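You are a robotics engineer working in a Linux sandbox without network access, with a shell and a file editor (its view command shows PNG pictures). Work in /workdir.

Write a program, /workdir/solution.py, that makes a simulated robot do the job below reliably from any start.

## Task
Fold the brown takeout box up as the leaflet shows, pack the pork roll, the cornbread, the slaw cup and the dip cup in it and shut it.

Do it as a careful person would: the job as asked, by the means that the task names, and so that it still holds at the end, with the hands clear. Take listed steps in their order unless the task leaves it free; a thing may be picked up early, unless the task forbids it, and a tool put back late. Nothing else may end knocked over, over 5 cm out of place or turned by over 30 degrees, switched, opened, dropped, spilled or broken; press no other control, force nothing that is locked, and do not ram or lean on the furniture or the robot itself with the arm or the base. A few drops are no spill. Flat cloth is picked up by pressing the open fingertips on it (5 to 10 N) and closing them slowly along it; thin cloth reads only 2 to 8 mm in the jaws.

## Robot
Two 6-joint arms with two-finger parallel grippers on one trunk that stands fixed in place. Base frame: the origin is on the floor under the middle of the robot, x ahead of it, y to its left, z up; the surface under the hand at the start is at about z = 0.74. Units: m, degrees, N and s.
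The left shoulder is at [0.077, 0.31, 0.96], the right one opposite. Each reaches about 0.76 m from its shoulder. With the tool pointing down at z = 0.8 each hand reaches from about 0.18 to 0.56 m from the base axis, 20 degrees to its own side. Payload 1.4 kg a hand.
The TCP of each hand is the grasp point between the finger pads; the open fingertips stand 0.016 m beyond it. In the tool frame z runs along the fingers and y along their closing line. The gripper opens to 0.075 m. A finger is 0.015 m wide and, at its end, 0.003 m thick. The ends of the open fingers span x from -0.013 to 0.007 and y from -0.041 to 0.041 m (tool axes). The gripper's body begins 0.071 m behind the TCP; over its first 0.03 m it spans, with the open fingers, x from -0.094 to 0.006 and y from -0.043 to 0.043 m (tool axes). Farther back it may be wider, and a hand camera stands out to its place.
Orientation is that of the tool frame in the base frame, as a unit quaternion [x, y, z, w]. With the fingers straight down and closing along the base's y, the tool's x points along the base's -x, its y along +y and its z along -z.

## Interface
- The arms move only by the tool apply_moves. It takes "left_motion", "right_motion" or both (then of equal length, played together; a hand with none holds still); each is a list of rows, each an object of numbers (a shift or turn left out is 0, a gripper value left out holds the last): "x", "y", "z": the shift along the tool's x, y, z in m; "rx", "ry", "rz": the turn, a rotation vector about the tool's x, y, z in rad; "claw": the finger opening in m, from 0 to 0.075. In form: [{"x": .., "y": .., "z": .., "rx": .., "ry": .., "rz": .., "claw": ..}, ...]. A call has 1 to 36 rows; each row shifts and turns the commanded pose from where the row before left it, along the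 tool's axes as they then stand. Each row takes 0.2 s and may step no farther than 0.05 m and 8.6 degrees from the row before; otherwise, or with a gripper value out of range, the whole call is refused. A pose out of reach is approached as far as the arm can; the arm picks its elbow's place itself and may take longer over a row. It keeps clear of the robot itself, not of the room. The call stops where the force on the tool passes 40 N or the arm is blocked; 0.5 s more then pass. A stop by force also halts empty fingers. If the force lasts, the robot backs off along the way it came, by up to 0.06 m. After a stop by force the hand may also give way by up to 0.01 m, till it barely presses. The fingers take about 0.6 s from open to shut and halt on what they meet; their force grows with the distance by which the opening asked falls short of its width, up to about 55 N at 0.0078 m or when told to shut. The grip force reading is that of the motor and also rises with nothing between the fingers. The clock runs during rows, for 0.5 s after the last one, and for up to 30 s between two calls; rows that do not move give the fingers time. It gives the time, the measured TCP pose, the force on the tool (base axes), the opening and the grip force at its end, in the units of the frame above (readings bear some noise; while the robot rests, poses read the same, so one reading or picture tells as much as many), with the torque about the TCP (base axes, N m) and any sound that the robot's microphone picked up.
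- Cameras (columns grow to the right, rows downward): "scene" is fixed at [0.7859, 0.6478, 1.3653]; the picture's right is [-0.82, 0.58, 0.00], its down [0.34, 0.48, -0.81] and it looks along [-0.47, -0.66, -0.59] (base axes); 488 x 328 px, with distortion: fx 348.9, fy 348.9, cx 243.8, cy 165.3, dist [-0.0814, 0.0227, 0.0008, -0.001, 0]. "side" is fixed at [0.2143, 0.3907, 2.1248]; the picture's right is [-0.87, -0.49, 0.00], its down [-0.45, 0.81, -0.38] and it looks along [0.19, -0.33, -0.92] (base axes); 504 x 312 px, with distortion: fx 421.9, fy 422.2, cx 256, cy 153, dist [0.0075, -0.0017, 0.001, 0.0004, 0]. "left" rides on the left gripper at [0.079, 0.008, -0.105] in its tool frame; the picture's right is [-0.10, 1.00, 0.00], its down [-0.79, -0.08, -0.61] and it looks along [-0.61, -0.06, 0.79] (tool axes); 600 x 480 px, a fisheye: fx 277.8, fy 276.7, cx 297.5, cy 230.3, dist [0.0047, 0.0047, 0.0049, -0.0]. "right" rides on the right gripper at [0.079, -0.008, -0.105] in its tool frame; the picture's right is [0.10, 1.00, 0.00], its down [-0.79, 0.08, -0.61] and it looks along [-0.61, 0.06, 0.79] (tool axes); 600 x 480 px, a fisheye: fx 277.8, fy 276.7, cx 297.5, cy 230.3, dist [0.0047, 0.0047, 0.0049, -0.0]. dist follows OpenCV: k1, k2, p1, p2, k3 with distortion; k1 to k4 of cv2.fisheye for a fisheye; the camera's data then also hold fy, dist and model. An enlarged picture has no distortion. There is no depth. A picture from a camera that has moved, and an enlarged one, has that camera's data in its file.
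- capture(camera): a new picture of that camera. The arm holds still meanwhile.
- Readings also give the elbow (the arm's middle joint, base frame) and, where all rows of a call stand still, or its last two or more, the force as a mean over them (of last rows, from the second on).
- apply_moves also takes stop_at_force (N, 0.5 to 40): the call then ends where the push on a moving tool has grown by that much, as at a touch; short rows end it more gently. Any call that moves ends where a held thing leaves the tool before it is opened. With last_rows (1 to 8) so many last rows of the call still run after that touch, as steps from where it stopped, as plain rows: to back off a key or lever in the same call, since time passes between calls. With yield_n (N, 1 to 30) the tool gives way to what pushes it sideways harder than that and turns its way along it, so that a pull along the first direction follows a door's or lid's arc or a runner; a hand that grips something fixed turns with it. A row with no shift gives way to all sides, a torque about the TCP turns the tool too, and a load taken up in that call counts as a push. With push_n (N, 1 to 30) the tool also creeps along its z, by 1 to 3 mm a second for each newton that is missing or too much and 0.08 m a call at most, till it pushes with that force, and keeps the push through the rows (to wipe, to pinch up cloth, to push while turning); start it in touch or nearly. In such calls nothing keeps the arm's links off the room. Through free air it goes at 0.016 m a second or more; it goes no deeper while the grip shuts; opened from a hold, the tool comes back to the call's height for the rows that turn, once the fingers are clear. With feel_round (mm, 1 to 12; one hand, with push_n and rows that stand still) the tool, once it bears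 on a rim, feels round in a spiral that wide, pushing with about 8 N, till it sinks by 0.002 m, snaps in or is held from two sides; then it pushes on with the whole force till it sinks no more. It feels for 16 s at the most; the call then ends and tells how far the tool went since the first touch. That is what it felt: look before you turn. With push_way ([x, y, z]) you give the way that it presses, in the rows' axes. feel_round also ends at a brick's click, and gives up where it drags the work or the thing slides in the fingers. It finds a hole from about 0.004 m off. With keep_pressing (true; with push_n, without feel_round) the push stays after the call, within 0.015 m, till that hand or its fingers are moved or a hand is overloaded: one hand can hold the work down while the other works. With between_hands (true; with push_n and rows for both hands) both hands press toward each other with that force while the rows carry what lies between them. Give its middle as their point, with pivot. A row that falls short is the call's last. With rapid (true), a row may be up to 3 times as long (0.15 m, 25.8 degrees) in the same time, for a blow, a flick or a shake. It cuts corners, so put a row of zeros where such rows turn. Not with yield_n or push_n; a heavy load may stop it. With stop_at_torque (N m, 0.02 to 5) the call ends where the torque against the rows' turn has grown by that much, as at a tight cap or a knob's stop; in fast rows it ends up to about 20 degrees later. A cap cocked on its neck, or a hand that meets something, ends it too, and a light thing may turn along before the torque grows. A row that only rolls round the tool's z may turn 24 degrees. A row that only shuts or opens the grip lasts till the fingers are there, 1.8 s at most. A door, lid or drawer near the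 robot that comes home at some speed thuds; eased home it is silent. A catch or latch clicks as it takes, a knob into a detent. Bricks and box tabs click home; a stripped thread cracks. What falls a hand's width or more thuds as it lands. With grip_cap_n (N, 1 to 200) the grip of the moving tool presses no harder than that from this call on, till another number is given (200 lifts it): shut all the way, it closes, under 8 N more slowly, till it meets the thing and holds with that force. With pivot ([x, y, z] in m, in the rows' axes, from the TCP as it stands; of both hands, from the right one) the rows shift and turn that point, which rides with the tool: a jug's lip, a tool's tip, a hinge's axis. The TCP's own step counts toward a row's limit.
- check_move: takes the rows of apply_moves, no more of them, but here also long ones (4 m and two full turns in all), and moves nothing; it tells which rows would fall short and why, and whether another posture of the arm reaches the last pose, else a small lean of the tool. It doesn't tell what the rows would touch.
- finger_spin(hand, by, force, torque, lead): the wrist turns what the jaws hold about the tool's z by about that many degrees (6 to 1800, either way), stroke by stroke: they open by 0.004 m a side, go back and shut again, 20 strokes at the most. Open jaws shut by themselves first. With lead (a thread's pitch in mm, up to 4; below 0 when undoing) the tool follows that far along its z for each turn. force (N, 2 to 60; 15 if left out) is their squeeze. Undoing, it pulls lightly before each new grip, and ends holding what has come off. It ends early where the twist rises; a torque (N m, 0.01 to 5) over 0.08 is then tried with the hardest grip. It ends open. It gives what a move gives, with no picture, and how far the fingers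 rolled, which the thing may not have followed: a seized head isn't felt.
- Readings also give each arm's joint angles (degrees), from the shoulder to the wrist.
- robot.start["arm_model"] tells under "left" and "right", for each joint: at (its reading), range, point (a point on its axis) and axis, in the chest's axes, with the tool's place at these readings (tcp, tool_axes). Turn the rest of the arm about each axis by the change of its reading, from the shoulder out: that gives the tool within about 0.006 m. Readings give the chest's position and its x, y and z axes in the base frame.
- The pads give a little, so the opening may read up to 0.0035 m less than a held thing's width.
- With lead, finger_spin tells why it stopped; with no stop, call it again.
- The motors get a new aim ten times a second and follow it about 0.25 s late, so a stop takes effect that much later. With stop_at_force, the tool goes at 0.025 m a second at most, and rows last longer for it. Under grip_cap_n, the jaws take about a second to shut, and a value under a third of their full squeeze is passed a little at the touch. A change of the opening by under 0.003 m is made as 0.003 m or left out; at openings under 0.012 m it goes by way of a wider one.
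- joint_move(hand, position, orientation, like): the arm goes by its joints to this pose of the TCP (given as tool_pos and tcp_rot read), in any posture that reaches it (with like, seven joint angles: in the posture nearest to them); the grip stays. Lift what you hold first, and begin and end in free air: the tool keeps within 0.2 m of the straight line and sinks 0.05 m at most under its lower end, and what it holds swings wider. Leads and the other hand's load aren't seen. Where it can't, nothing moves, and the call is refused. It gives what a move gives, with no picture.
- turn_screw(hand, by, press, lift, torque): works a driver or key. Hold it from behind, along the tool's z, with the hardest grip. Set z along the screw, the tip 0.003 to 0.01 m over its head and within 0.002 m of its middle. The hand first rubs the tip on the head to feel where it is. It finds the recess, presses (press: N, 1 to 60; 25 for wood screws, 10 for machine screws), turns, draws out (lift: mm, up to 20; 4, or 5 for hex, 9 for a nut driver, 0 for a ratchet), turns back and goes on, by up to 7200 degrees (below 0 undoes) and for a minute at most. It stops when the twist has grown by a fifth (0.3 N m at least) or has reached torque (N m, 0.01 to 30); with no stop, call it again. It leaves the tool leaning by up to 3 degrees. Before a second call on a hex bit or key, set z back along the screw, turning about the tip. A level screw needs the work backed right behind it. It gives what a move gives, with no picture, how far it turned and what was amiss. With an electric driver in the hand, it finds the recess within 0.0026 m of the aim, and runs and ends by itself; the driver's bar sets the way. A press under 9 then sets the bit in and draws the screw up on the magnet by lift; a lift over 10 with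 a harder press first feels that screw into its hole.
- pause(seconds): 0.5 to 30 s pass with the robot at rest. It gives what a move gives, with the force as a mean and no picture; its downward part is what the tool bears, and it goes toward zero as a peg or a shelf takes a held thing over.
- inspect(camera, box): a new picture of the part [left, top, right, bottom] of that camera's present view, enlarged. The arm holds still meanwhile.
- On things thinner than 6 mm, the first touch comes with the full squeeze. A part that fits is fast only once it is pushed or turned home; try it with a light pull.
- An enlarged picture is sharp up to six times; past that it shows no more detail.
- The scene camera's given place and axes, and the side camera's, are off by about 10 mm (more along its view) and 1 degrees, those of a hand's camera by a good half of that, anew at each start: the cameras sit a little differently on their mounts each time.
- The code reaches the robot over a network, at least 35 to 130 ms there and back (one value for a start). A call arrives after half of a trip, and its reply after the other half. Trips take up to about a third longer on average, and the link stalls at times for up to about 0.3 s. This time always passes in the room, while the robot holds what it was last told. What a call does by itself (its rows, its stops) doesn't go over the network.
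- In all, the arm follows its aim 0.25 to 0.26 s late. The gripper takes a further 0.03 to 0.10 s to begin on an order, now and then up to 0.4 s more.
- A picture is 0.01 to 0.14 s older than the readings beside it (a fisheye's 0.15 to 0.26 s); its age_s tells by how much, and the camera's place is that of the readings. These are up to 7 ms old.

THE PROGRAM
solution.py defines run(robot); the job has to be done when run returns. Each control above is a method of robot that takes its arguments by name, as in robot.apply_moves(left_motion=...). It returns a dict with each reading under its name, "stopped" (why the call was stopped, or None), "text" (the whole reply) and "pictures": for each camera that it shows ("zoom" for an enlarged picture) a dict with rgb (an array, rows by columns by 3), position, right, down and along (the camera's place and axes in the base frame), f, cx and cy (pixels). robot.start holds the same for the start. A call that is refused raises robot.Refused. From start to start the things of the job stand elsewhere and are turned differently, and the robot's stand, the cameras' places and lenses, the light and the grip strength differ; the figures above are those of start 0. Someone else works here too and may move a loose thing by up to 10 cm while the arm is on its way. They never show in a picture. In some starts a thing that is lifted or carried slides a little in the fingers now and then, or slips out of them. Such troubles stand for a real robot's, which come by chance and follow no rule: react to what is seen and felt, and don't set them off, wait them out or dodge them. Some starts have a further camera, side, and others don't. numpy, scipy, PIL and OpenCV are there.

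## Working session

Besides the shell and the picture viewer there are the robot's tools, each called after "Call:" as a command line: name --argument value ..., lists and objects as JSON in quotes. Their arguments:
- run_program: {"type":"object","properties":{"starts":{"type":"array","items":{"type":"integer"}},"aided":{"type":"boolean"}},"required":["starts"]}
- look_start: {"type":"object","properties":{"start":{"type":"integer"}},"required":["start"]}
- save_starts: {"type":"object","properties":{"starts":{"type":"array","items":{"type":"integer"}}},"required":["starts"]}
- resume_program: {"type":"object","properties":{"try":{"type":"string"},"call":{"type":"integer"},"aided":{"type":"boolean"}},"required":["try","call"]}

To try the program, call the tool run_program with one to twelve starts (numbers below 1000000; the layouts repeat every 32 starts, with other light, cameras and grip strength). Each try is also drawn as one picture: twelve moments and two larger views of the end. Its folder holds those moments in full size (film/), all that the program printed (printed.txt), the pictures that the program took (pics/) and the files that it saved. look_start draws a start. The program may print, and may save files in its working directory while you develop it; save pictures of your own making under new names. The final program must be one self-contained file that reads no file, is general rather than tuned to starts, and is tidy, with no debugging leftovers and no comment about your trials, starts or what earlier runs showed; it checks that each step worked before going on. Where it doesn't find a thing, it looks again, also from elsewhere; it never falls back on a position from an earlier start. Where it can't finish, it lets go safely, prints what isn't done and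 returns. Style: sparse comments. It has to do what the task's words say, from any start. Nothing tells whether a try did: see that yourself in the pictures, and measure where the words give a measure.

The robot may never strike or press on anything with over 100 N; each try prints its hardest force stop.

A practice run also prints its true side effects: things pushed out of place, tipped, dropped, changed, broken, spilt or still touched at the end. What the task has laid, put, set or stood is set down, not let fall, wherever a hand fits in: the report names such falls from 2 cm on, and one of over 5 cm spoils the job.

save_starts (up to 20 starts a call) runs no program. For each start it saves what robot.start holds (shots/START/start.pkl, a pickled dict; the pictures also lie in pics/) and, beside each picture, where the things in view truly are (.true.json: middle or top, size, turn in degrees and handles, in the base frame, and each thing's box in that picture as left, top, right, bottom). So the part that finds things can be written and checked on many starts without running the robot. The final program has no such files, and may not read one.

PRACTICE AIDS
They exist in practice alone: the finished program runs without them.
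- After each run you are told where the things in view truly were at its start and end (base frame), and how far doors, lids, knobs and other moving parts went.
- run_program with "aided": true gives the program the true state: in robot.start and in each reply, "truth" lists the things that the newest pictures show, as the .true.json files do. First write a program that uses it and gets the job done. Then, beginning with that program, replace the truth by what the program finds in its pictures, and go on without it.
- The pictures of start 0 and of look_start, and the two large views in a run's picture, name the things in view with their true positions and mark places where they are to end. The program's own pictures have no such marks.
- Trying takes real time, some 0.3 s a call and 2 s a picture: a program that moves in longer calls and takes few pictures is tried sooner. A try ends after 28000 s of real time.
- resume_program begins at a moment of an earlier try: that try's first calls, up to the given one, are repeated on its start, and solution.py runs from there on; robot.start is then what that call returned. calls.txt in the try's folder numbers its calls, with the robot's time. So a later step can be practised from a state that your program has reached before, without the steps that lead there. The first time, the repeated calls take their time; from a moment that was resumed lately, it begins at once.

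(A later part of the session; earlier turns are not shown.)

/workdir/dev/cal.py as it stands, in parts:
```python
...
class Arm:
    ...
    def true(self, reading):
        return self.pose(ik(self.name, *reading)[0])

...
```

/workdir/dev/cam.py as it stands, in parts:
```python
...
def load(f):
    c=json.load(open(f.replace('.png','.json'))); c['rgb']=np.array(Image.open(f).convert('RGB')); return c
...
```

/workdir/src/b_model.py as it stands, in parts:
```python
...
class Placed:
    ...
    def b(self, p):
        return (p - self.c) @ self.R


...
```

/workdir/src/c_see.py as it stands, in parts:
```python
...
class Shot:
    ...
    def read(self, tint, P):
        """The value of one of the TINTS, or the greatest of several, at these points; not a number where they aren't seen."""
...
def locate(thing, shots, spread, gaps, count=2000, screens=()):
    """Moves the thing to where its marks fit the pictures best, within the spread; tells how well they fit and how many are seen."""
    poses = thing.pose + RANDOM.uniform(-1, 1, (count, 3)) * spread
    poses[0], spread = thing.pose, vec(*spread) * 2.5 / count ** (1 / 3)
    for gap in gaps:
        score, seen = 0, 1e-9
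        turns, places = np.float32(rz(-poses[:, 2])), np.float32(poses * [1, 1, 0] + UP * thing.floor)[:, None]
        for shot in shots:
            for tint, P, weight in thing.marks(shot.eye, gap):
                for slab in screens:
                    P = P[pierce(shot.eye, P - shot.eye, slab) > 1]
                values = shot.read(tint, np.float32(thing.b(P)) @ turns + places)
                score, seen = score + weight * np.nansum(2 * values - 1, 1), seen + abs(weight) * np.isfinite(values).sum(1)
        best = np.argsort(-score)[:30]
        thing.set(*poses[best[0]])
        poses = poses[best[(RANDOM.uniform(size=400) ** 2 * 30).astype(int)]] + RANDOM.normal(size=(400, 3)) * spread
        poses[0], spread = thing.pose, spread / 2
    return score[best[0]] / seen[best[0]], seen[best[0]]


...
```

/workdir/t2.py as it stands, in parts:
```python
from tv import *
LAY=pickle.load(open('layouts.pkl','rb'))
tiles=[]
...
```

```bash
cd /workdir; cat src/g_hands.py
```

```text
class Pin:
    """Shut fingers that hold the card down and meet the other hand's push."""

    def __init__(self, arm, tip, R, load):
        arm.path([Point(tip - UP * 0.002, R, rows=2), Point(tip, R, -UP * 4), Point(tip, R, -UP * load)], step=0.02)
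        log('   pin', arm.name, (arm.pos - tip) * 1000)  #D
        arm.check(0.015)
        self.arm, self.load, self.anchor, self.counter = arm, load, arm.pos, ZERO

    @property
    def slid(self):
        return (self.arm.pos - self.anchor) * [1, 1, 0]

    def against(self, way):
        self.counter = capped(self.counter - self.slid * 40, 1.5)
        return [Point(*self.arm.goal, capped(self.counter - point.force * [1, 1, 0], 0.45 * self.load) - UP * self.load) for point in way]

    def lift(self):
        tip, R = self.arm.goal[0] + self.slid, self.arm.goal[1]
        self.arm.path([Point(tip, R, -UP * 3), Point(tip + UP * 0.008, R), Point(tip - R[:, 2] * 0.04, R)], step=0.02)


def braced(arm, pin, way, **options):
    """Moves one hand while the other meets its push; tells how far the held card has slid."""
    play({arm: way} | ({pin.arm: pin.against(way)} if pin else {}), step=0.02, **options)
    if pin and norm(pin.slid) > 0.025:
        raise Failed('the card has slid away')
    return pin.slid if pin else ZERO


def pose_of(touch, R):
    return touch.tips(touch.turn @ R), touch.turn @ R


def withdraw(arm, claw=None, rows=0):
    tip, R = arm.goal
    arm.path([Point(tip, R, claw=claw, rows=rows)] * bool(rows) + [Point(tip - R[:, 2] * 0.05, R)], grip_cap_n=200)


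SQUEEZE = {'pork roll': 4.5, 'cornbread': 4, 'slaw cup': 6, 'dip cup': 6}
WEIGHT = {'pork roll': 2, 'cornbread': 0.6, 'slaw cup': 0.8, 'dip cup': 0.5}


class Hands(Cell):
    """The things that the hands can do."""

    def pair_plans(self, box, name, but=()):
        sweeps, spots, load = pair_job(box, name)
        spots = [spot for spot in spots if self.table.inside(spot) > 0.02]
        arms = self.arms[::-1] if name in ('near', 'top') + FRONT_EARS else self.arms
        return plan_pair(arms, sweeps, spots, load, self.things(but, box)), load

    def enter(self, option, way=None):
        """Brings the hand to just before its first touch."""
        arm, first = option.arm, option.sweep.touches[0]
        tip, R = pose_of(first, option.R)
        self.travel(arm, option.entry, R, first.width, way)
        self.glance(arm)
        arm.go(tip + first.away * 0.012)
        arm.settle()
        arm.check(0.008)

    def pair(self, name):
        """Holds the card down with one hand and brings the other to the panel."""
        plans, load = self.pair_plans(self.box, name)
        for merit, option, spot, grip in [plan for plan in plans[:6] if plan.merit > 0.15]:
            arm, first = option.arm, option.sweep.touches[0]
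            q = arm.other.joints(spot, grip)
            pinning = cloud(arm.other, q, [q, loaded(arm.other.name, q, -UP * load)])
            try:
                self.make_way(arm, pinning)
                ways = self.way_to(arm.other, spot - grip[:, 2] * 0.04, grip), self.way_to(arm, option.entry, first.turn @ option.R, first.width, pinning)
            except Failed:
                log('   no way')  #D
                continue
            log(' pair %.2f' % merit, name, arm.name, 'z', option.R[:, 2] @ self.box.R, 'x', option.R[:, 0] @ self.box.R, 'pin', self.box.b(spot)[:2] * 1000, grip[:, 2] @ self.box.R)  #D
            self.travel(arm.other, None, None, way=ways[0])
            arm.other.go(spot + UP * 0.006)
            arm.other.settle()
            pin = Pin(arm.other, spot, grip, load)
            self.enter(option, ways[1])
            return arm, pin, option
        raise Failed(f'the hands can\'t get at the {name} panel together')

    def part(self, arm, pin):
        self.watch([arm])
        pin.lift()

    def stroke(self, arm, pin, R, touches):
        """Follows the touches, and pushes harder where the panel lags; tells the poses that it went through."""
        poses, first = [pose_of(touch, R) for touch in touches], touches[0]
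        slid = drift = found = ZERO
        if first.thrust:
            tip, axes = poses[0]
            slid = braced(arm, pin, [Point(tip - first.away * 0.004, axes, rows=3), Point(tip, axes, -first.away * first.thrust, rows=3)])
            found = first.away * np.clip((arm.pos - slid - tip) @ first.away, -0.008, 0.008)
            say(arm, first, tip + slid, slid)  #D
        extra = 0.0
        for (tip, axes), touch in zip(poses[1:], touches[1:]):
            for _ in range(4 if touch.thrust > 1 or touch is touches[-1] or touch.name.endswith(('wing', 'flap')) else 1):
                slid = braced(arm, pin, [Point(tip + slid + found + drift, axes, touch.force - touch.away * extra, claw=touch.width, rows=2)], grip_cap_n=30)
                say(arm, touch, tip + slid + found, slid)  #D
                error = tip + slid + found - arm.pos
                lag = -error @ touch.away
                drift, extra = np.clip(drift + 0.7 * error, -0.025, 0.025), np.clip(extra + 200 * lag, 0, 6)
                if lag > (0.015 if touch.name == 'lid' else 0.03):
                    raise Failed(f'the {touch.name} panel is stuck')
                if lag < 0.0025:
                    break
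        return [Point(tip + slid + found, axes) for tip, axes in poses]

    def crease(self, arm, pin, touch, R):
        """Bears on a folded wall till it has sunk far enough to stay upright afterwards."""
        hinge, M = self.box.bent({touch.name: 0}).hinge(touch.name)

        def polar():
            out, along, up = (arm.pos - hinge) @ M
            return 0.044 - np.hypot(out, up), np.degrees(np.arctan2(up, out)), along

        along, sunk, pull, first = polar()[2], 0.0, 0.0, None
        for step in range(11):
            short, _, now = polar()
            pull += 80 * short
            axes = M @ ry(-142 - sunk)
            force = axes[:, 2] * norm(touch.force) * min(1, 0.35 * (step + 1))
            force = force * arm.bearable(arm.pos, R, force) + axes[:, 0] * np.clip(pull + 200 * short, -4, 5)
            braced(arm, pin, [Point(arm.pos + M[:, 1] * (along - now), R, force, rows=3)])
            if step >= 2:
                first = first or polar()[1]
                sunk = max(0, polar()[1] - first)
            log('   crease short %.1f a %.1f sunk %.1f' % (polar()[0] * 1000, polar()[1], sunk), force @ axes, tstr(touch.name))  #D
            if sunk > 13:
                break

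    def fold(self, name):
        arm, pin, option = self.pair(name)
        touches = [touch for touch in option.sweep.touches if norm(touch.force) < 8]
        way = self.stroke(arm, pin, option.R, touches)
        if len(touches) < len(option.sweep.touches):
            self.crease(arm, pin, option.sweep.touches[-1], option.R)
        else:
            self.robot.pause(seconds=2)
        log('   held', tstr())  #D
        rest = STEPS[name].rest
        braced(arm, pin, [point for point, touch in zip(way, touches) if touch.box.angles[name] > rest - 28][::-1])
        self.box.angles[name] = rest
        tip, R = arm.goal
        braced(arm, pin, [Point(tip - R[:, 2] * 0.05, R)])
        self.part(arm, pin)
        self.look([name])

    def lock_front(self):
        """Rolls the inner wall over, squeezes it against the front wall and pushes its tabs into their slots."""
        arm, pin, option = self.pair('top')
        sweep, R, before = option.sweep, option.R, arm.clicks
        tip = self.stroke(arm, pin, R, sweep.touches)[-1].tip + sweep.clamp.tips(R) - sweep.touches[-1].tips(R)
        for width in (0.027, 0.021, 0.015, 0.009, 0.0):
            braced(arm, pin, [Point(tip, R, -UP * 2, claw=width, rows=3)], grip_cap_n=40)
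            log('   clamp', arm.width * 1000, arm.squeeze, (arm.pos - tip) @ self.box.R * 1000, tstr())  #D
        tip = arm.pos
        for force, cap in ((8, 30), (14, 40), (18, 15), (18, 8)) if 0.005 < arm.width < 0.016 else ():
            arm.path([Point(tip, R, -UP * force * arm.bearable(tip, R, -UP * force), claw=0, rows=8)], grip_cap_n=cap)
            log('   push', force, cap, '%.2f' % arm.bearable(tip, R, -UP * force), arm.width * 1000, arm.squeeze, (arm.pos - tip) @ self.box.R * 1000, arm.clicks, tstr())  #D
        self.box.angles.update(LOCKED)
        tip = np.r_[tip[:2], arm.pos[2]]
        arm.path([Point(tip, R, -UP * 2, rows=2), Point(tip, R, claw=0.045, rows=5), Point(tip + UP * 0.07, R)], grip_cap_n=200)
        self.part(arm, pin)
        self.look(['front'])
        return arm.clicks - before

    def land(self, arm, bite, roll, share):
        high = bite.point(roll, WIDE, 0.02 + bite.length * sind(bite.box.angles[bite.name]))
        self.clear_for(arm, bite.moments())
        self.travel(arm, *high[:2], WIDE)
        self.glance(arm)
        arm.path([bite.point(roll, WIDE, 0.007)])
        arm.settle()
        arm.path([bite.point(roll, WIDE, -0.001, rows=2), bite.point(roll, WIDE, 0, 9, 0, share, rows=2)])
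        arm.check(0.012)

    def let_go(self, arm, bite, roll):
        bite.foot = bite.foot + 0.7 * bite.slip(arm, roll)
        way = bite.point(roll, arm.width, 0, 8), bite.point(roll, WIDE, 0, 5, claw=WIDE, rows=3), bite.point(roll * 0.7, WIDE, 0.008), bite.point(0, WIDE, 0.07)
        arm.path(way, grip_cap_n=200)

    def nip(self, arm, bite, level):
        """Takes the panel between its edge and the crease and rolls it up; tells by how much the hand should lean more next time."""
        angle, top = bite.box.angles[bite.name], bite.top
        roll, share = (level, 0.4) if angle < 7 else (min(2, level + angle / 8), 0)
        self.land(arm, bite, roll, share)
        st('press', bite, arm)  #D
        width = bite.length * cosd(angle) + 0.005
        bite.foot = bite.foot + bite.M[:, 0] * (bite.behind - 0.005)
        arm.path([bite.point(roll, width, 0, 9, 0, share, claw=width, rows=4)], grip_cap_n=200)
        st('close', bite, arm)  #D
        slip = bite.slip(arm, roll)
        if arm.squeeze < 2.5:
            self.let_go(arm, bite, roll)
            return 0.9 if slip @ bite.M[:, 0] > 0.002 else -0.9
        bite.foot = bite.foot + 0.7 * slip
        way = [bite.point(roll, width, 0, 22, 1, share, rows=2), bite.point(roll + 0.5, width, 0, 22, 1, claw=width - 0.0035, rows=2)]
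        way += [bite.point(r, width - 0.002, 0, 22 - r / 6, 1 - r / 20, 0, 0.2) for r in np.linspace(4, top, 7)]
        arm.path(way + [way[-1]._replace(rows=2)])
        st('top', bite, arm)  #D
        held = arm.squeeze > 1.5
        self.let_go(arm, bite, top)
        return 0 if held else -0.4

    def lift(self, name):
        """Nips a flat panel till it stands high enough for a finger to get under it."""
        level, arms, goal = -2.0, self.arms, STEPS[name].nip
        for attempt in range(8):
            if sum(self.box.angles[n] for n in (CHAIN[1:] if name == 'top' else [name])) >= goal * min(1, 1.4 - 0.1 * attempt):
                return
            merit, arm, bite = plan_bite(arms, self.box, name, self.things())
            if merit < 0.15:
                break
            log(' nip %.2f' % merit, name, arm.name, 'level %.1f' % level, 'top', bite.top, bite.stance[:, 2], bite.stance[:, 0])  #D
            level, arms = level + self.nip(arm, bite, level), [arm]
            self.box.angles[name] = max(self.box.angles[name], 10)
            self.look([name], hands=arms)
        raise Failed(f'the {name} panel stays flat')

    def lift_lid(self):
        """Raises the lid by a wing, so that it stays off the table."""
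        arm, pin, option = self.pair('back')
        way = [Point(*pose_of(touch, option.R), touch.box.hinge('lid')[1] @ vec(0.5, 0, 1), rows=2) for touch in option.sweep.touches]
        arm.go(way[0].tip)
        arm.grip(0, 8)
        log('   wing', arm.width * 1000, arm.squeeze)  #D
        for point in way[1:]:
            braced(arm, pin, [point])
            say(arm, option.sweep.touches[0], point.tip, pin.slid)  #D
        self.robot.pause(seconds=5)
        log('   held', tstr())  #D
        braced(arm, pin, [Point(*point[:2]) for point in way[-2:1:-1] or way[:1]])
        withdraw(arm, 0.03, 3)
        self.box.angles.update(back=18, lid=1)
        self.part(arm, pin)
        self.look(['back'])

    def shut(self):
        merit, arm, how = plan_shut(self.arms, self.box, self.things())
        if merit < 0.15:
            raise Failed('the hands can\'t get at the lid together')
        (press, tuck, stop), other = how, arm.other
        log(' shut %.2f' % merit, arm.name, press.R[:, 2] @ self.box.R, (tuck.sweep.touches[0].turn @ tuck.R)[:, 2] @ self.box.R, stop.R[:, 2] @ self.box.R)  #D
        self.make_way(other, press.balls)
        self.enter(press)
        self.stroke(arm, None, press.R, press.sweep.touches)
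        self.box.angles.update(back=90, lid=67)
        self.enter(tuck)
        first, caged, *touches = tuck.sweep.touches
        other.go(*pose_of(caged, tuck.R))
        other.settle(1)
        arm.path([Point(arm.pos + first.away * 0.015, press.R), Point(arm.pos + first.away * 0.02 - press.R[:, 2] * 0.03, press.R)])
        log('   caged', tstr())  #D
        self.box.angles.update(back=86, lid=71)
        foot = stop.sweep.touches[0]
        tip = foot.tips(stop.R) - foot.away * 0.001
        self.travel(arm, stop.entry, stop.R)
        for point, times in (tip + foot.away * 0.011 + UP * 0.004, 2), (tip + UP * 0.003, 1):
            arm.go(point)
            arm.settle(times)
        pin, drift = Pin(arm, tip, stop.R, 8), ZERO
        for touch in touches:
            tip, R = pose_of(touch, tuck.R)
            for _ in range(4):
                slid = braced(other, pin, [Point(tip + drift, R, touch.force, claw=touch.width, rows=2)])
                say(other, touch, tip, slid)  #D
                error = tip - other.pos
                drift = np.clip(drift + 0.7 * error, -0.025, 0.025)
                if error @ touch.inward < 0.002 and abs(error @ touch.away) < 0.003:
                    break
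        self.robot.pause(seconds=5)
        other.path([Point(other.pos + UP * z, R, rows=2) for z in (0.004, 0.012, 0.03, 0.06)])
        self.box.angles.update(back=89, lid=92, flap=86)
        self.part(other, pin)
        self.watch()
        self.robot.pause(seconds=8)
        self.look(['back', 'lid'])

    def drag(self, arm, spot, stance, goal, load):
        """Slides the card with the open fingers pressed on it."""
        box = self.box
        ends = [(b.w(spot) + UP * lowest(b.R @ stance), b.R @ stance, -UP * load) for b in (box, between(box, goal, 0.5), goal)]
        tip, R, _ = ends[0]
        self.clear_for(arm, ends)
        self.travel(arm, tip + UP * 0.05, R, WIDE)
        self.glance(arm)
        arm.go(tip + UP * 0.006)
        arm.settle()
        arm.path([Point(tip - UP * 0.002, R, rows=2), Point(tip, R, -UP * load, rows=2)])
        arm.check(0.015)
        held, extra = (box.b(arm.pos), box.R.T @ arm.pose(arm.q)[1]), ZERO
        for _ in range(5):
            shift, turn = goal.w(spot) - box.w(spot), wrap(goal.yaw - box.yaw)
            log('   left', shift * 1000, '%.1f' % turn, tstr())  #D
            if norm(shift) < 0.005 and abs(turn) < 2:
                break
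            force, torque = (unit(shift) * 0.5 * min(1, norm(shift) / 0.01) - UP) * load + extra, UP * np.clip(turn / 20, -0.2, 0.2)
            stops = [between(box, goal, share) for share in np.linspace(0, 1, 2 + int(norm(shift) / 0.03 + abs(turn) / 8))]
            arm.path([Point(b.w(spot) + UP * lowest(R), b.R @ stance, force, torque) for b in stops], step=0.02, turn=5)
            yaw = azimuth((arm.pose(arm.q)[1] @ held[1].T)[:, 0])
            box.set(*(arm.pos - rz(yaw) @ held[0])[:2], yaw)
            extra = np.clip(extra + (goal.w(spot) - box.w(spot)) * 100, -3, 3)
        tip, R = box.w(spot) + UP * lowest(R), box.R @ stance
        arm.path([Point(tip, R, -UP * load, rows=2), Point(tip, R, -UP * 2), Point(tip + UP * 0.01, R), Point(tip + UP * 0.05, R)], step=0.02)

    def haul(self, option):
        """Pulls the box along by its front wall."""
        arm, touches = option.arm, option.sweep.touches
        self.make_way(arm.other, option.balls)
        self.enter(option)
        arm.go(touches[0].P)
        arm.grip(0, 20)
        log('   wall', arm.width * 1000, arm.squeeze)  #D
        if 0.005 < arm.width < 0.018:
            arm.path([Point(*pose_of(touch, option.R)) for touch in touches[1:]], step=0.02, turn=5)
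            arm.settle(3)
            self.box.set(*(touches[-1].box.c + arm.pos - touches[-1].P)[:2], touches[-1].box.yaw)
            log('   left', (arm.pos - touches[-1].P) * 1000, tstr())  #D
        arm.bias, arm.goal = np.zeros(6), (arm.pos, arm.goal[1])
        withdraw(arm, 0.025, 3)

    def hover(self, name, goals):
        """Brings the open hand over the food as its camera shows it; tells how to carry it from there."""
        for _ in range(4):
            food = self.foods[name]
            merit, arm, how = plan_carry(self.arms, food, goals, self.box, self.things([name]))
            if not arm:
                break
            tip, R, goal, turn = how
            log(' carry %.2f' % merit, name, arm.name, tip * 1000, R[:, 2], goal.pose * [1000, 1000, 1], '%.0f' % turn)  #D
            self.clear_for(arm, [(at.w(tip) + UP * z, at.R @ R, ZERO) for at in stations(food, goal, turn)[::2] for z in (0, HIGH)])
            self.travel(arm, food.w(tip) + UP * 0.065, food.R @ R, food.wide)
            arm.go(food.w(tip) + UP * 0.045)
            arm.settle()
            found = self.spot(name, [self.shot(arm.name)], food.c, 0.03)
            if not found:
                self.find_foods([name], food.c, 0.14)
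                continue
            period = food.turns()[1]
            change = 0 if food.round else (found.yaw - food.yaw + period / 2) % period - period / 2
            self.foods[name] = Food(name, *found.c[:2], food.yaw + change)
            log('   seen', (found.c - food.c) * 1000, '%.1f' % change)  #D
            if norm(found.c - food.c) < 0.008 and abs(change) < 8:
                return arm, tip, R, goal, turn - change
        raise Failed(f'the hands can\'t get at the {name}')

    def set_down(self, arm, food, tip, R):
        """Lowers the held food onto that place and leaves it there."""
        end = food.w(tip)
        arm.go(end + UP * 0.006, food.R @ R, step=0.02)
        arm.settle(1)
        arm.go(end - UP * 0.003, step=0.005)
        log('   down', arm.width * 1000, (arm.pos - end) * 1000, fstr(food.name))  #D
        arm.burden = ZERO
        arm.path([Point(end, food.R @ R, claw=min(food.wide, max(food.loose, arm.width + 0.009)), rows=4)], grip_cap_n=200)
        arm.go(end + UP * HIGH, step=0.02)

    def carry(self, name, goals):
        """Takes the food to one of the goals; tells where it was set down."""
        arm, tip, R, goal, turn = self.hover(name, goals)
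        food = self.foods[name]
        stops, goal = stations(food, goal, turn), Food(name, *goal.c[:2], food.yaw + turn, goal.floor)
        way = [Point(at.w(tip) + UP * z, at.R @ R) for at, z in zip(stops, heights(arm, stops, tip, R, self.box, self.things([name])))]
        arm.go(food.w(tip) + UP * 0.03, food.R @ R)
        arm.go(food.w(tip), step=0.015)
        arm.settle(1)
        arm.check(0.008)
        arm.path([Point(*arm.goal, claw=0, rows=4)], grip_cap_n=SQUEEZE[name])
        width, arm.burden = arm.width, UP * WEIGHT[name]
        log('   shut', arm.width * 1000, arm.squeeze, (arm.pos - food.w(tip)) * 1000, fstr(name))  #D
        try:
            for leg in way[:1], way[1:]:
                if not max(0.6 * food.size[1], width - 0.008) < arm.width < food.size[1] + 0.012:
                    raise Failed(f'the {name} is not in the hand')
                arm.path(leg, slips=0)
                log('   leg', arm.width * 1000, arm.squeeze, (arm.pos - arm.goal[0]) * 1000, fstr(name))  #D
            arm.settle()
            if arm.width < width - 0.008:
                raise Failed(f'the {name} has slipped from the hand')
        except Failed:
            arm.take_stock()
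            if arm.width > 0.6 * food.size[1]:
                arm.path(way[np.argmin([apart(arm.goal, point) for point in way])::-1])
                self.set_down(arm, food, tip, R)
            self.foods[name] = stops[np.argmin([apart(arm.goal, point) for point in way])]
            raise
        if goal.floor > TABLE:
            self.glance(arm)
        self.set_down(arm, goal, tip, R)
        self.foods[name] = goal
        return arm
```

```bash
cd /workdir; cat dev/dbg.py; cat res.sh last.sh mont.py mk.sh; ls runs | tail -5
```

```text
import pickle
np.set_printoptions(suppress=True,linewidth=200,precision=1)
LOG=open('log.txt','w')
def log(*a): print(*a,file=LOG,flush=True)
def notes(r): return ' | '.join(l for l in r['text'].split('\n') if not l.startswith(('t:','left_','right_','left joints','right joints','chest','stops so far')))[:260]
SHORT={'back wall':'bw','right back ear':'rbe','right side':'rs','left back ear':'lbe','lid':'lid','left side':'ls','right lid wing':'rw','front wall':'fw','left lid wing':'lw','right front ear':'rfe','wall top':'top','inner wall':'iw','left front ear':'lfe','lid flap':'flap'}
HIDE=set()
def truth(r):
    o={}
    for t in r.get('truth',[]):
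        if t['name']=='brown takeout box': o['box']=t
        elif 'now' in t: o[SHORT[t['name'][18:]]]=t['now']
    return o
def tstr(r):
    o=truth(r); b=o.pop('box',None)
    return (f"[{b['centre'][0]*1000:.0f} {b['centre'][1]*1000:.0f} {b['yaw']:.0f}{' t%d'%b['tilt'] if b['tilt'] else ''}] " if b else '')+' '.join(f'{k}={v:.0f}' for k,v in sorted(o.items()) if abs(v)>1.6 and k not in HIDE)
def save_state(arms,box,name,extra=None):
    pickle.dump(dict(arms={a.name:{k:v for k,v in a.__dict__.items() if k not in('robot','last','other')} for a in arms},box=(*box.c[:2],box.yaw,box.angles),extra=extra,v=2),open(name+'.pkl','wb'))
def load_state(robot,f):
    d=pickle.load(open(f,'rb')); arms=[]
    for n in ('left','right'):
        a=Arm.__new__(Arm); a.__dict__.update(d['arms'][n]); a.robot=robot; a.last=robot.start; a.__dict__.setdefault('bias',np.zeros(6)); a.__dict__.setdefault('goal',a.aim); arms.append(a)
        if 'v' not in d: a.cal[18]-=0.0055
    load_state.extra=d['extra']; arms[0].other,arms[1].other=arms[1],arms[0]
    return arms[0],arms[1],Box(*d['box'])
def show(tag,a,B):
    rec(a); p,R=a.true(a.raw); W=a.push
    f=lambda v,k=1,d=0:'('+' '.join(f'{x*k:.{d}f}' for x in v)+')'
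    log(tag,'tip',f(B.b(p),1000,1),'err',f((p-a.goal[0])@B.R,1000),f(np.degrees(logm(R@a.goal[1].T))@B.R),'push',f(W@B.R,1,1),'|F|',round(np.linalg.norm(a.force)),'w',round(a.width*1000,1),a.last.get(a.name+'_finger_force'),tstr(a.last))
REC=[]
def rec(a):
    r=a.last; n=a.name
    REC.append((n,a.cmd,a.raw,r[n+'_wrist_force'],r[n+'_wrist_torque'],r.get(n+'_joint angles')))
    pickle.dump(REC,open('rec.pkl','wb'))

LONG={'bw':'back','rbe':'near back ear','rs':'near','lbe':'far back ear','lid':'lid','ls':'far','rw':'near wing','fw':'front','lw':'far wing','rfe':'near front ear','top':'top','iw':'inner','lfe':'far front ear','flap':'flap'}
class Track:
    def __init__(s,robot,B,off): s.robot,s.B,s.off=robot,B,np.array(off)
    def take(s,r):
        t=truth(r); b=t.pop('box',None)
        if b: s.B.set(b['centre'][0]+s.off[0],b['centre'][1]+s.off[1],b['yaw']+s.off[2])
        s.B.angles.update({LONG[k]:v for k,v in t.items()}); return tstr(r)
    def look(s,cam='side'):
        r=s.robot.capture(camera=cam); log('LOOK',s.take(r))
def st(tag,p,a):
    c,Q=a.true(a.raw); w=a.width; s=np.sign(Q[:,1]@p.M[:,0]); d=Q[:,1]*s*(w/2+0.001)
    O=p.foot+p.M@vec(p.behind,0,-0.003); c=c+Q[:,0]*(0.005 if Q[2,0]<0 else -0.006)
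    f=lambda v:'(%.1f %.1f %.1f)'%tuple((v-O)@p.M*1000)
    log('  ',tag,'A',f(c-d),'B',f(c+d),'phi %.1f'%np.degrees(np.arcsin(unit(d)[2])),'w %.1f'%(w*1e3),'F',(a.force@p.M).round(0),tone(a.last,p.name))

def tone(r,name):
    o=truth(r); b=o.pop('box',None); k=[k for k,v in LONG.items() if v==name][0]
    return (f"[{b['centre'][0]*1000:.0f} {b['centre'][1]*1000:.0f} {b['yaw']:.0f}] " if b else '')+(f'{o[k]:.0f}' if k in o else '?')+(' iw %s fw %s'%(o.get('iw'),o.get('fw')) if name=='top' else '')
#!/bin/bash
D=$(./last.sh); echo $D last call: $(tail -1 $D/calls.txt | cut -c1-30); sed 's/  */ /g' $D/log.txt; python3 mont.py m.png ${1:-4} ${2:-0.7} $(ls $D/pics/*.png | grep -v /000 | tail -n +${3:-2})
#!/bin/bash
ls -d runs/* | sort -V | tail -${1:-1}
import sys, numpy as np
from PIL import Image, ImageDraw
def mont(files, out, cols=3, scale=1.0, labels=None):
    ims=[Image.open(f).convert('RGB') if isinstance(f,str) else Image.fromarray(f) for f in files]
    ims=[i.resize((int(i.width*scale),int(i.height*scale)),Image.LANCZOS) for i in ims]
    w=max(i.width for i in ims); h=max(i.height for i in ims)
    rows=(len(ims)+cols-1)//cols
    M=Image.new('RGB',(w*cols,h*rows))
    for k,i in enumerate(ims):
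        d=ImageDraw.Draw(i); d.text((3,3), labels[k] if labels else (files[k][-34:] if isinstance(files[k],str) else str(k)), fill=(255,255,0))
        M.paste(i,((k%cols)*w,(k//cols)*h))
    M.save(out)
if __name__=='__main__':
    mont(sys.argv[4:], sys.argv[1], int(sys.argv[2]), float(sys.argv[3]))
#!/bin/bash
cat dev/core.py dev/model.py dev/dbg.py dev/vis.py dev/cal.py dev/plan.py dev/do.py dev/food.py - > solution.py
080_start17
081_start17
082_start17
083_start17
084_start17
```

```bash
cd /workdir; ls runs/084_start17 runs/084_start17/pics | head -30; head -20 runs/084_start17/calls.txt; cat runs/084_start17/printed.txt | head -20; ls shots/3 shots/3/pics; python3 - <<'E'
import pickle, json
d=pickle.load(open('shots/3/start.pkl','rb'))
for k,v in d.items():
    if k=='pictures':
        for n,p in v.items(): print(n,{a:(b.shape if a=='rgb' else b) for a,b in p.items()})
    elif k not in('arm_model',): print(k,repr(v)[:1500])
print(open('shots/3/pics/000_scene.true.json').read()[:5000])
L=pickle.load(open('layouts.pkl','rb')); print(type(L), L[3] if not isinstance(L,dict) else L[3])
E
```

```text
runs/084_start17:
calls.txt
film
film.png
log.txt
pics
pics.pkl
printed.txt
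solution.py

runs/084_start17/pics:
745_side.json
745_side.png
746_scene.json
746_scene.png
747_zoom.json
747_zoom.png
748_zoom.json
748_zoom.png
749_side.json
749_side.png
750_zoom.json
750_zoom.png
751_zoom.json
751_zoom.png
753_left.json
753_left.png
754_zoom.json
754_zoom.png
757_right.json
1 1.6 s apply_moves
2 4.0 s apply_moves
3 7.7 s apply_moves
4 9.5 s apply_moves
5 9.6 s capture
6 11.9 s apply_moves
7 12.0 s capture
8 15.8 s apply_moves
9 15.9 s capture
10 18.3 s apply_moves
11 18.4 s capture
12 21.1 s apply_moves
13 21.2 s capture
14 23.7 s apply_moves
15 23.8 s capture
16 26.3 s apply_moves
17 26.3 s capture
18 29.9 s apply_moves
19 29.9 s capture
20 31.5 s apply_moves
shots/3:
pics
start.pkl

shots/3/pics:
000_left.json
000_left.png
000_left.true.json
000_right.json
000_right.png
000_right.true.json
000_scene.json
000_scene.png
000_scene.true.json
000_side.json
000_side.png
000_side.true.json
stopped None
text 't: 0.0\nleft_tool_pos: [0.2965, 0.1541, 0.9788]\nleft_tcp_rot: [0.0, 1.0, -0.006, 0.001]\nleft_wrist_force: [0.0, -0.8, 0.0]\nleft_wrist_torque: [0.0, 0.03, -0.01]\nleft_gripper_width: 0.075\nleft_finger_force: 0.1\nleft_joint angles: [27.2, 9.2, 0.0, 94.9, 75.6, 89.5, 27.2]\nleft_elbow: [0.1151, 0.2709, 1.2211]\nright_tool_pos: [0.3164, -0.1037, 0.9521]\nright_tcp_rot: [-0.002, 1.0, 0.005, 0.001]\nright_wrist_force: [-0.2, -0.4, -0.4]\nright_wrist_torque: [0.0, 0.0, -0.03]\nright_gripper_width: 0.075\nright_finger_force: 0.0\nright_joint angles: [32.9, 19.0, 0.0, 88.8, 71.9, 89.5, 32.7]\nright_elbow: [0.149, -0.2417, 1.2101]\nchest position: [0.0001, -0.0001, 0.9599]\nchest axes: [[1.0, 0.0, 0.0], [0.0, 1.0, 0.0], [0.0, 0.0, 1.0]]'
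t 0.0
left_tool_pos [0.2965, 0.1541, 0.9788]
left_tcp_rot [0.0, 1.0, -0.006, 0.001]
left_wrist_force [0.0, -0.8, 0.0]
left_wrist_torque [0.0, 0.03, -0.01]
left_gripper_width 0.075
left_finger_force 0.1
left_joint angles [27.2, 9.2, 0.0, 94.9, 75.6, 89.5, 27.2]
left_elbow [0.1151, 0.2709, 1.2211]
right_tool_pos [0.3164, -0.1037, 0.9521]
right_tcp_rot [-0.002, 1.0, 0.005, 0.001]
right_wrist_force [-0.2, -0.4, -0.4]
right_wrist_torque [0.0, 0.0, -0.03]
right_gripper_width 0.075
right_finger_force 0.0
right_joint angles [32.9, 19.0, 0.0, 88.8, 71.9, 89.5, 32.7]
right_elbow [0.149, -0.2417, 1.2101]
chest position [0.0001, -0.0001, 0.9599]
chest axes [[1.0, 0.0, 0.0], [0.0, 1.0, 0.0], [0.0, 0.0, 1.0]]
scene {'position': array([ 0.9475, -0.0925,  1.6361]), 'right': array([0.0785, 0.9969, 0.    ]), 'down': array([ 0.8136, -0.064 , -0.5779]), 'along': array([-0.5761,  0.0453, -0.8161]), 'f': 358.4, 'cx': 243.8, 'cy': 165.3, 'fy': 358.4, 'dist': array([-0.0814,  0.0227,  0.0008, -0.001 ,  0.    ]), 'model': 'radial', 'age_s': 0.105, 'rgb': (328, 488, 3)}
right {'position': array([ 0.2382, -0.1133,  1.0562]), 'right': array([-0.1014,  0.9948,  0.0098]), 'down': array([0.7866, 0.0742, 0.613 ]), 'along': array([ 0.6091,  0.0699, -0.79  ]), 'f': 277.8, 'cx': 297.5, 'cy': 230.3, 'fy': 276.7, 'dist': array([ 0.0047,  0.0047,  0.0049, -0.    ]), 'model': 'fisheye', 'age_s': 0.164, 'rgb': (480, 600, 3)}
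left {'position': array([0.2173, 0.1624, 1.0836]), 'right': array([ 0.0973,  0.9951, -0.0121]), 'down': array([ 0.7866, -0.0695,  0.6135]), 'along': array([ 0.6098, -0.0692, -0.7896]), 'f': 277.8, 'cx': 297.5, 'cy': 230.3, 'fy': 276.7, 'dist': array([ 0.0047,  0.0047,  0.0049, -0.    ]), 'model': 'fisheye', 'age_s': 0.259, 'rgb': (480, 600, 3)}
side {'position': array([0.2307, 0.2141, 1.7944]), 'right': array([-0.7619, -0.6477,  0.    ]), 'down': array([-0.6186,  0.7276, -0.2964]), 'along': array([ 0.192 , -0.2259, -0.955 ]), 'f': 343.8, 'cx': 256.0, 'cy': 153.0, 'fy': 344.1, 'dist': array([ 0.0075, -0.0017,  0.001 ,  0.0004,  0.    ]), 'model': 'radial', 'age_s': 0.098, 'rgb': (312, 504, 3)}
{"time_s": 0.0, "things": [{"name": "brown takeout box", "centre": [0.316, -0.149, 0.741], "size": [0.203, 0.183, 0.003], "yaw": 138.0, "tilt": 0, "foot_top_z": [0.74, 0.743], "box": [158, 135, 247, 210]}, {"name": "pork roll", "centre": [0.512, 0.174, 0.759], "size": [0.125, 0.052, 0.038], "yaw": -158.0, "tilt": 0, "foot_top_z": [0.74, 0.778], "box": [304, 195, 341, 238]}, {"name": "brown takeout box inside", "top": [0.315, -0.15, 0.743], "size": [0.176, 0.146], "yaw": 138.0}, {"name": "cornbread", "centre": [0.569, 0.091, 0.757], "size": [0.052, 0.052, 0.034], "yaw": -64.0, "tilt": 0, "foot_top_z": [0.74, 0.774], "box": [282, 224, 309, 252]}, {"name": "slaw cup", "centre": [0.705, 0.152, 0.76], "size": [0.056, 0.056, 0.04], "yaw": -165.0, "tilt": 0, "foot_top_z": [0.74, 0.78], "box": [319, 272, 343, 298]}, {"name": "dip cup", "centre": [0.59, -0.09, 0.756], "size": [0.05, 0.05, 0.032], "yaw": -138.0, "tilt": 0, "foot_top_z": [0.74, 0.772], "box": [218, 240, 238, 260]}, {"name": "brown takeout box front wall", "centre": [0.395, -0.061, 0.741], "moves": "turns", "axis": [0.74, -0.67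, 0.0], "pivot": [0.377, -0.081, 0.741], "now": -0.0, "shut_open": [90.0, 0.0], "box": [205, 163, 262, 220]}, {"name": "brown takeout box right side", "centre": [0.221, -0.063, 0.741], "moves": "turns", "axis": [0.67, 0.74, 0.0], "pivot": [0.24, -0.08, 0.741], "now": 0.0, "shut_open": [90.0, 0.0], "box": [204, 132, 257, 162]}, {"name": "brown takeout box wall top", "centre": [0.415, -0.039, 0.741], "moves": "turns", "axis": [0.74, -0.67, 0.0], "pivot": [0.413, -0.041, 0.741], "now": -0.0, "shut_open": [90.0, 0.0], "box": [220, 172, 263, 220]}, {"name": "brown takeout box right front ear", "centre": [0.3, 0.025, 0.741], "handles": [[0.318, 0.038, 0.741]], "moves": "turns", "axis": [0.74, -0.67, 0.0], "pivot": [0.279, 0.003, 0.741], "now": -0.0, "shut_open": [90.0, 0.0], "box": [247, 152, 270, 171]}, {"name": "brown takeout box inner wall", "centre": [0.435, -0.017, 0.741], "handles": [[0.447, -0.003, 0.741]], "moves": "turns", "axis": [0.74, -0.67, 0.0], "pivot": [0.417, -0.036, 0.741], "now": -0.0, "shut_open": [90.0, 0.0], "box": [222, 173, 276, 230]}, {"name": "brown takeout box back wall", "centre": [0.236, -0.236, 0.741], "moves": "turns", "axis": [-0.74, 0.67, 0.0], "pivot": [0.254, -0.216, 0.741], "now": -0.0, "shut_open": [90.0, 0.0], "box": [146, 131, 203, 176]}, {"name": "brown takeout box left side", "centre": [0.411, -0.234, 0.741], "moves": "turns", "axis": [-0.67, -0.74, 0.0], "pivot": [0.391, -0.217, 0.741], "now": 0.0, "shut_open": [90.0, 0.0], "box": [146, 177, 204, 222]}, {"name": "brown takeout box left front ear", "centre": [0.49, -0.147, 0.741], "handles": [[0.497, -0.123, 0.741]], "moves": "turns", "axis": [0.74, -0.67, 0.0], "pivot": [0.47, -0.169, 0.741], "now": -0.0, "shut_open": [90.0, 0.0], "box": [192, 210, 219, 231]}, {"name": "brown takeout box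 right back ear", "centre": [0.142, -0.15, 0.741], "handles": [[0.13, -0.17, 0.741]], "moves": "turns", "axis": [-0.74, 0.67, 0.0], "pivot": [0.161, -0.128, 0.741], "now": 0.0, "shut_open": [90.0, 0.0]}, {"name": "brown takeout box left back ear", "centre": [0.332, -0.322, 0.741], "handles": [[0.309, -0.331, 0.741]], "moves": "turns", "axis": [-0.74, 0.67, 0.0], "pivot": [0.352, -0.3, 0.741], "now": 0.0, "shut_open": [90.0, 0.0], "box": [135, 168, 158, 188]}]}
<class 'dict'> {'box': array([  0.31303306,  -0.14882259, 137.63422975]), 'leaflet': array([   0.62337262,   -0.39179365, -134.47276788]), 'outs': array([[-0.70710678,  0.70710678,  0.        ],
       [ 0.70710678,  0.70710678,  0.        ],
       [ 0.70710678, -0.70710678, -0.        ]]), 'reach': array([-0.17958127,  0.71911434,  0.87958127]), 'foods': {'pork roll': (0.512, 0.174, -158.0), 'cornbread': (0.569, 0.091, -64.0), 'slaw cup': (0.705, 0.152, -165.0), 'dip cup': (0.59, -0.09, -138.0)}}
```

```bash
cd /workdir; cat tp.py | head -70; cat lay2.py | head -60; ls tools; cat dev/do.py | sed -n 1,60p
```

```text
import pickle,glob,time,sys
for f in ('a_core','b_model','c_see','d_arm','e_plan'): exec(compile(open(f'/workdir/src/{f}.py').read(),f,'exec'))
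np.set_printoptions(suppress=True,linewidth=200,precision=2)
class Rb: start=pickle.load(open('/workdir/shots/17/start.pkl','rb'))
L,R=Arm(Rb,'left'),Arm(Rb,'right'); L.other,R.other=R,L; ARMS=[R,L]
LAY=pickle.load(open('/workdir/layouts.pkl','rb'))
EARS=['near back ear','far back ear','near front ear','far front ear']
WALLS={'near':89,'far':89}; ST_E=WALLS|dict.fromkeys(EARS,85); ST_F=ST_E|{'front':90,'top':81,'inner':98,'near front ear':90,'far front ear':90}
ST_W=ST_F|{'near wing':95,'far wing':95}; ST_L=ST_W|{'flap':66}
OPS={'near':(wall_job,{'near':18}),'far':(wall_job,{'near':89,'far':18})}
OPS|={e:(ear_job,WALLS) for e in EARS}
OPS|={'top':(front_job,ST_E|{'top':22}),'near wing':(wing_job,ST_F|{'near wing':18}),'far wing':(wing_job,ST_F|{'near wing':95,'far wing':18}),'flap':(flap_job,ST_W|{'flap':18}),'lid':(lid_job,ST_L)}
def op(name,pose,things):
    job,st=OPS[name]; sw,spots,load=job(Box(*pose,st),name); p=plan_pair(ARMS,sw,spots,things,load)
    return (p[0][0],p[0][1].name[0]) if p else (-1,'-')
from tp import *
def tf(l):
    o=l['outs'][0]; k=np.argmin([ (oo[0]) for oo in l['outs']]); o=l['outs'][k]
    V=-o; U=np.cross(UP,V); return U,V,-l['reach'][k]
def tp_(l,p):
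    U,V,e=tf(l); return np.array([p[0]*U[0]+p[1]*U[1],p[0]*V[0]+p[1]*V[1]])
def pose_of(l,u,v,dy=0):
    U,V,e=tf(l); c=U*u+V*v; return (c[0],c[1],azimuth(-V)%360+dy)
if __name__=='__main__':
  for n,l in sorted(LAY.items(),key=lambda kv:(round(azimuth(tf(kv[1])[1])/45),tf(kv[1])[2])):
    U,V,e=tf(l); lf=Leaflet(*l['leaflet']); a,b=lf.sheet(-.21,0),lf.sheet(.21,0)
    end=[r for o,r in zip(l['outs'],l['reach']) if o@U>0.9]
    print(n,'T' if V[1]<-.5 else 'S','e %.3f end %.2f'%(e,end[0] if end else 9),'box',tp_(l,l['box']),'%.0f'%wrap(l['box'][2]-azimuth(-V)),'leaf',tp_(l,a),tp_(l,b),' '.join('%s%.2f,%.2f'%(k[0],*tp_(l,f)) for k,f in l['foods'].items()))
guard_model.pkl
guard_q.pkl
guardfit.py
guardfit2.py
trunkfit.py


class Hands:
    def __init__(self, robot, arms, box, things):
        self.robot, self.arms, self.box, self.things = robot, arms, box, things

    def balls(self, arm):
        return cloud(arm, arm.joints(*arm.goal), ik(arm.name, *arm.cmd)[0], arm.claw)

    def way_to(self, arm, tip, R, width=0.0, other=None):
        q0, q1 = arm.joints(*arm.goal), arm.joints(tip, R)
        return thin(arm, np.r_[[q0], route(arm, q0, q1, self.box, self.things, other or self.balls(arm.other), width)])

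    def travel(self, arm, tip, R, claw=0.0, way=None):
        way = way or self.way_to(arm, tip, R, max(claw, arm.claw))
        arm.bias *= 0
        if not arm.path(way, claw=claw, step=0.048, turn=8.4):
            arm.goal = arm.true(arm.raw)
            raise Failed(f'the {arm.name} arm was held up')

    def park(self, arm):
        self.travel(arm, vec(0.27, 0.44 * SIDE[arm.name], 0.94), frame(lean(0, 12), hor(180)), arm.claw)

    def pin(self, arm, tip, R, load, way=None):
        self.travel(arm, tip - R[:, 2] * 0.04, R, way=way)
        arm.go(tip + UP * 0.006)
        arm.settle(2)
        arm.load = load
        arm.path([(tip - UP * 0.002, R, ZERO, ZERO, None, 2), (tip, R, -UP * 4), (tip, R, -UP * load)], step=0.02)
        self.anchor, self.counter = arm.pos, np.zeros(3)

    def unpin(self, arm):
        tip, R = arm.goal
        tip = tip + (arm.pos - self.anchor) * [1, 1, 0]
        arm.path([(tip, R, -UP * 3), (tip + UP * 0.008, R), (tip - R[:, 2] * 0.04, R)], step=0.02)

    def braced(self, arm, holder, way, **kw):
        """Moves one hand while the other meets its push; returns how far the held card has slid."""
        if holder is None:
            if not arm.path(way, step=0.02, **kw):
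                raise Failed(f'the {arm.name} arm was held up')
            return ZERO
        self.counter = capped(self.counter - (holder.pos - self.anchor) * [40, 40, 0], 1.5)
        pulls = [self.counter - (point[2] if len(point) > 2 else ZERO) * [1, 1, 0] for point in way]
        hold = [(*holder.goal, capped(pull, 0.45 * holder.load) - UP * holder.load) for pull in pulls]
        together(arm, way, holder, hold, step=0.02, **kw)
        for _ in range(3):
            if 'left the tool' in (arm.last['stopped'] or ''):
                together(arm, way[-1:], holder, hold[-1:], step=0.02, **kw)
        if arm.short:
            raise Failed(f'the {arm.name} arm was held up')
        return (holder.pos - self.anchor) * [1, 1, 0]

    def say(self, arm, t, tip, slid):
        log('  ', t.name, ' '.join('%.0f' % t.box.angles[n] for n in (CHAIN if t.name == 'inner' else ['back', 'lid'] if t.name == 'lid' else [t.name])), 'err', (arm.pos - tip - slid) @ t.box.R * 1000, 'push', arm.push @ t.box.R, 'pin', (slid @ t.box.R * 1000)[:2], tstr(arm.last))

    def stroke(self, arm, holder, R, touches):
        first = touches[0]
        tips = [t.tips(t.turn @ R) for t in touches]
        arm.go(tips[0] + first.away * 0.012)
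```

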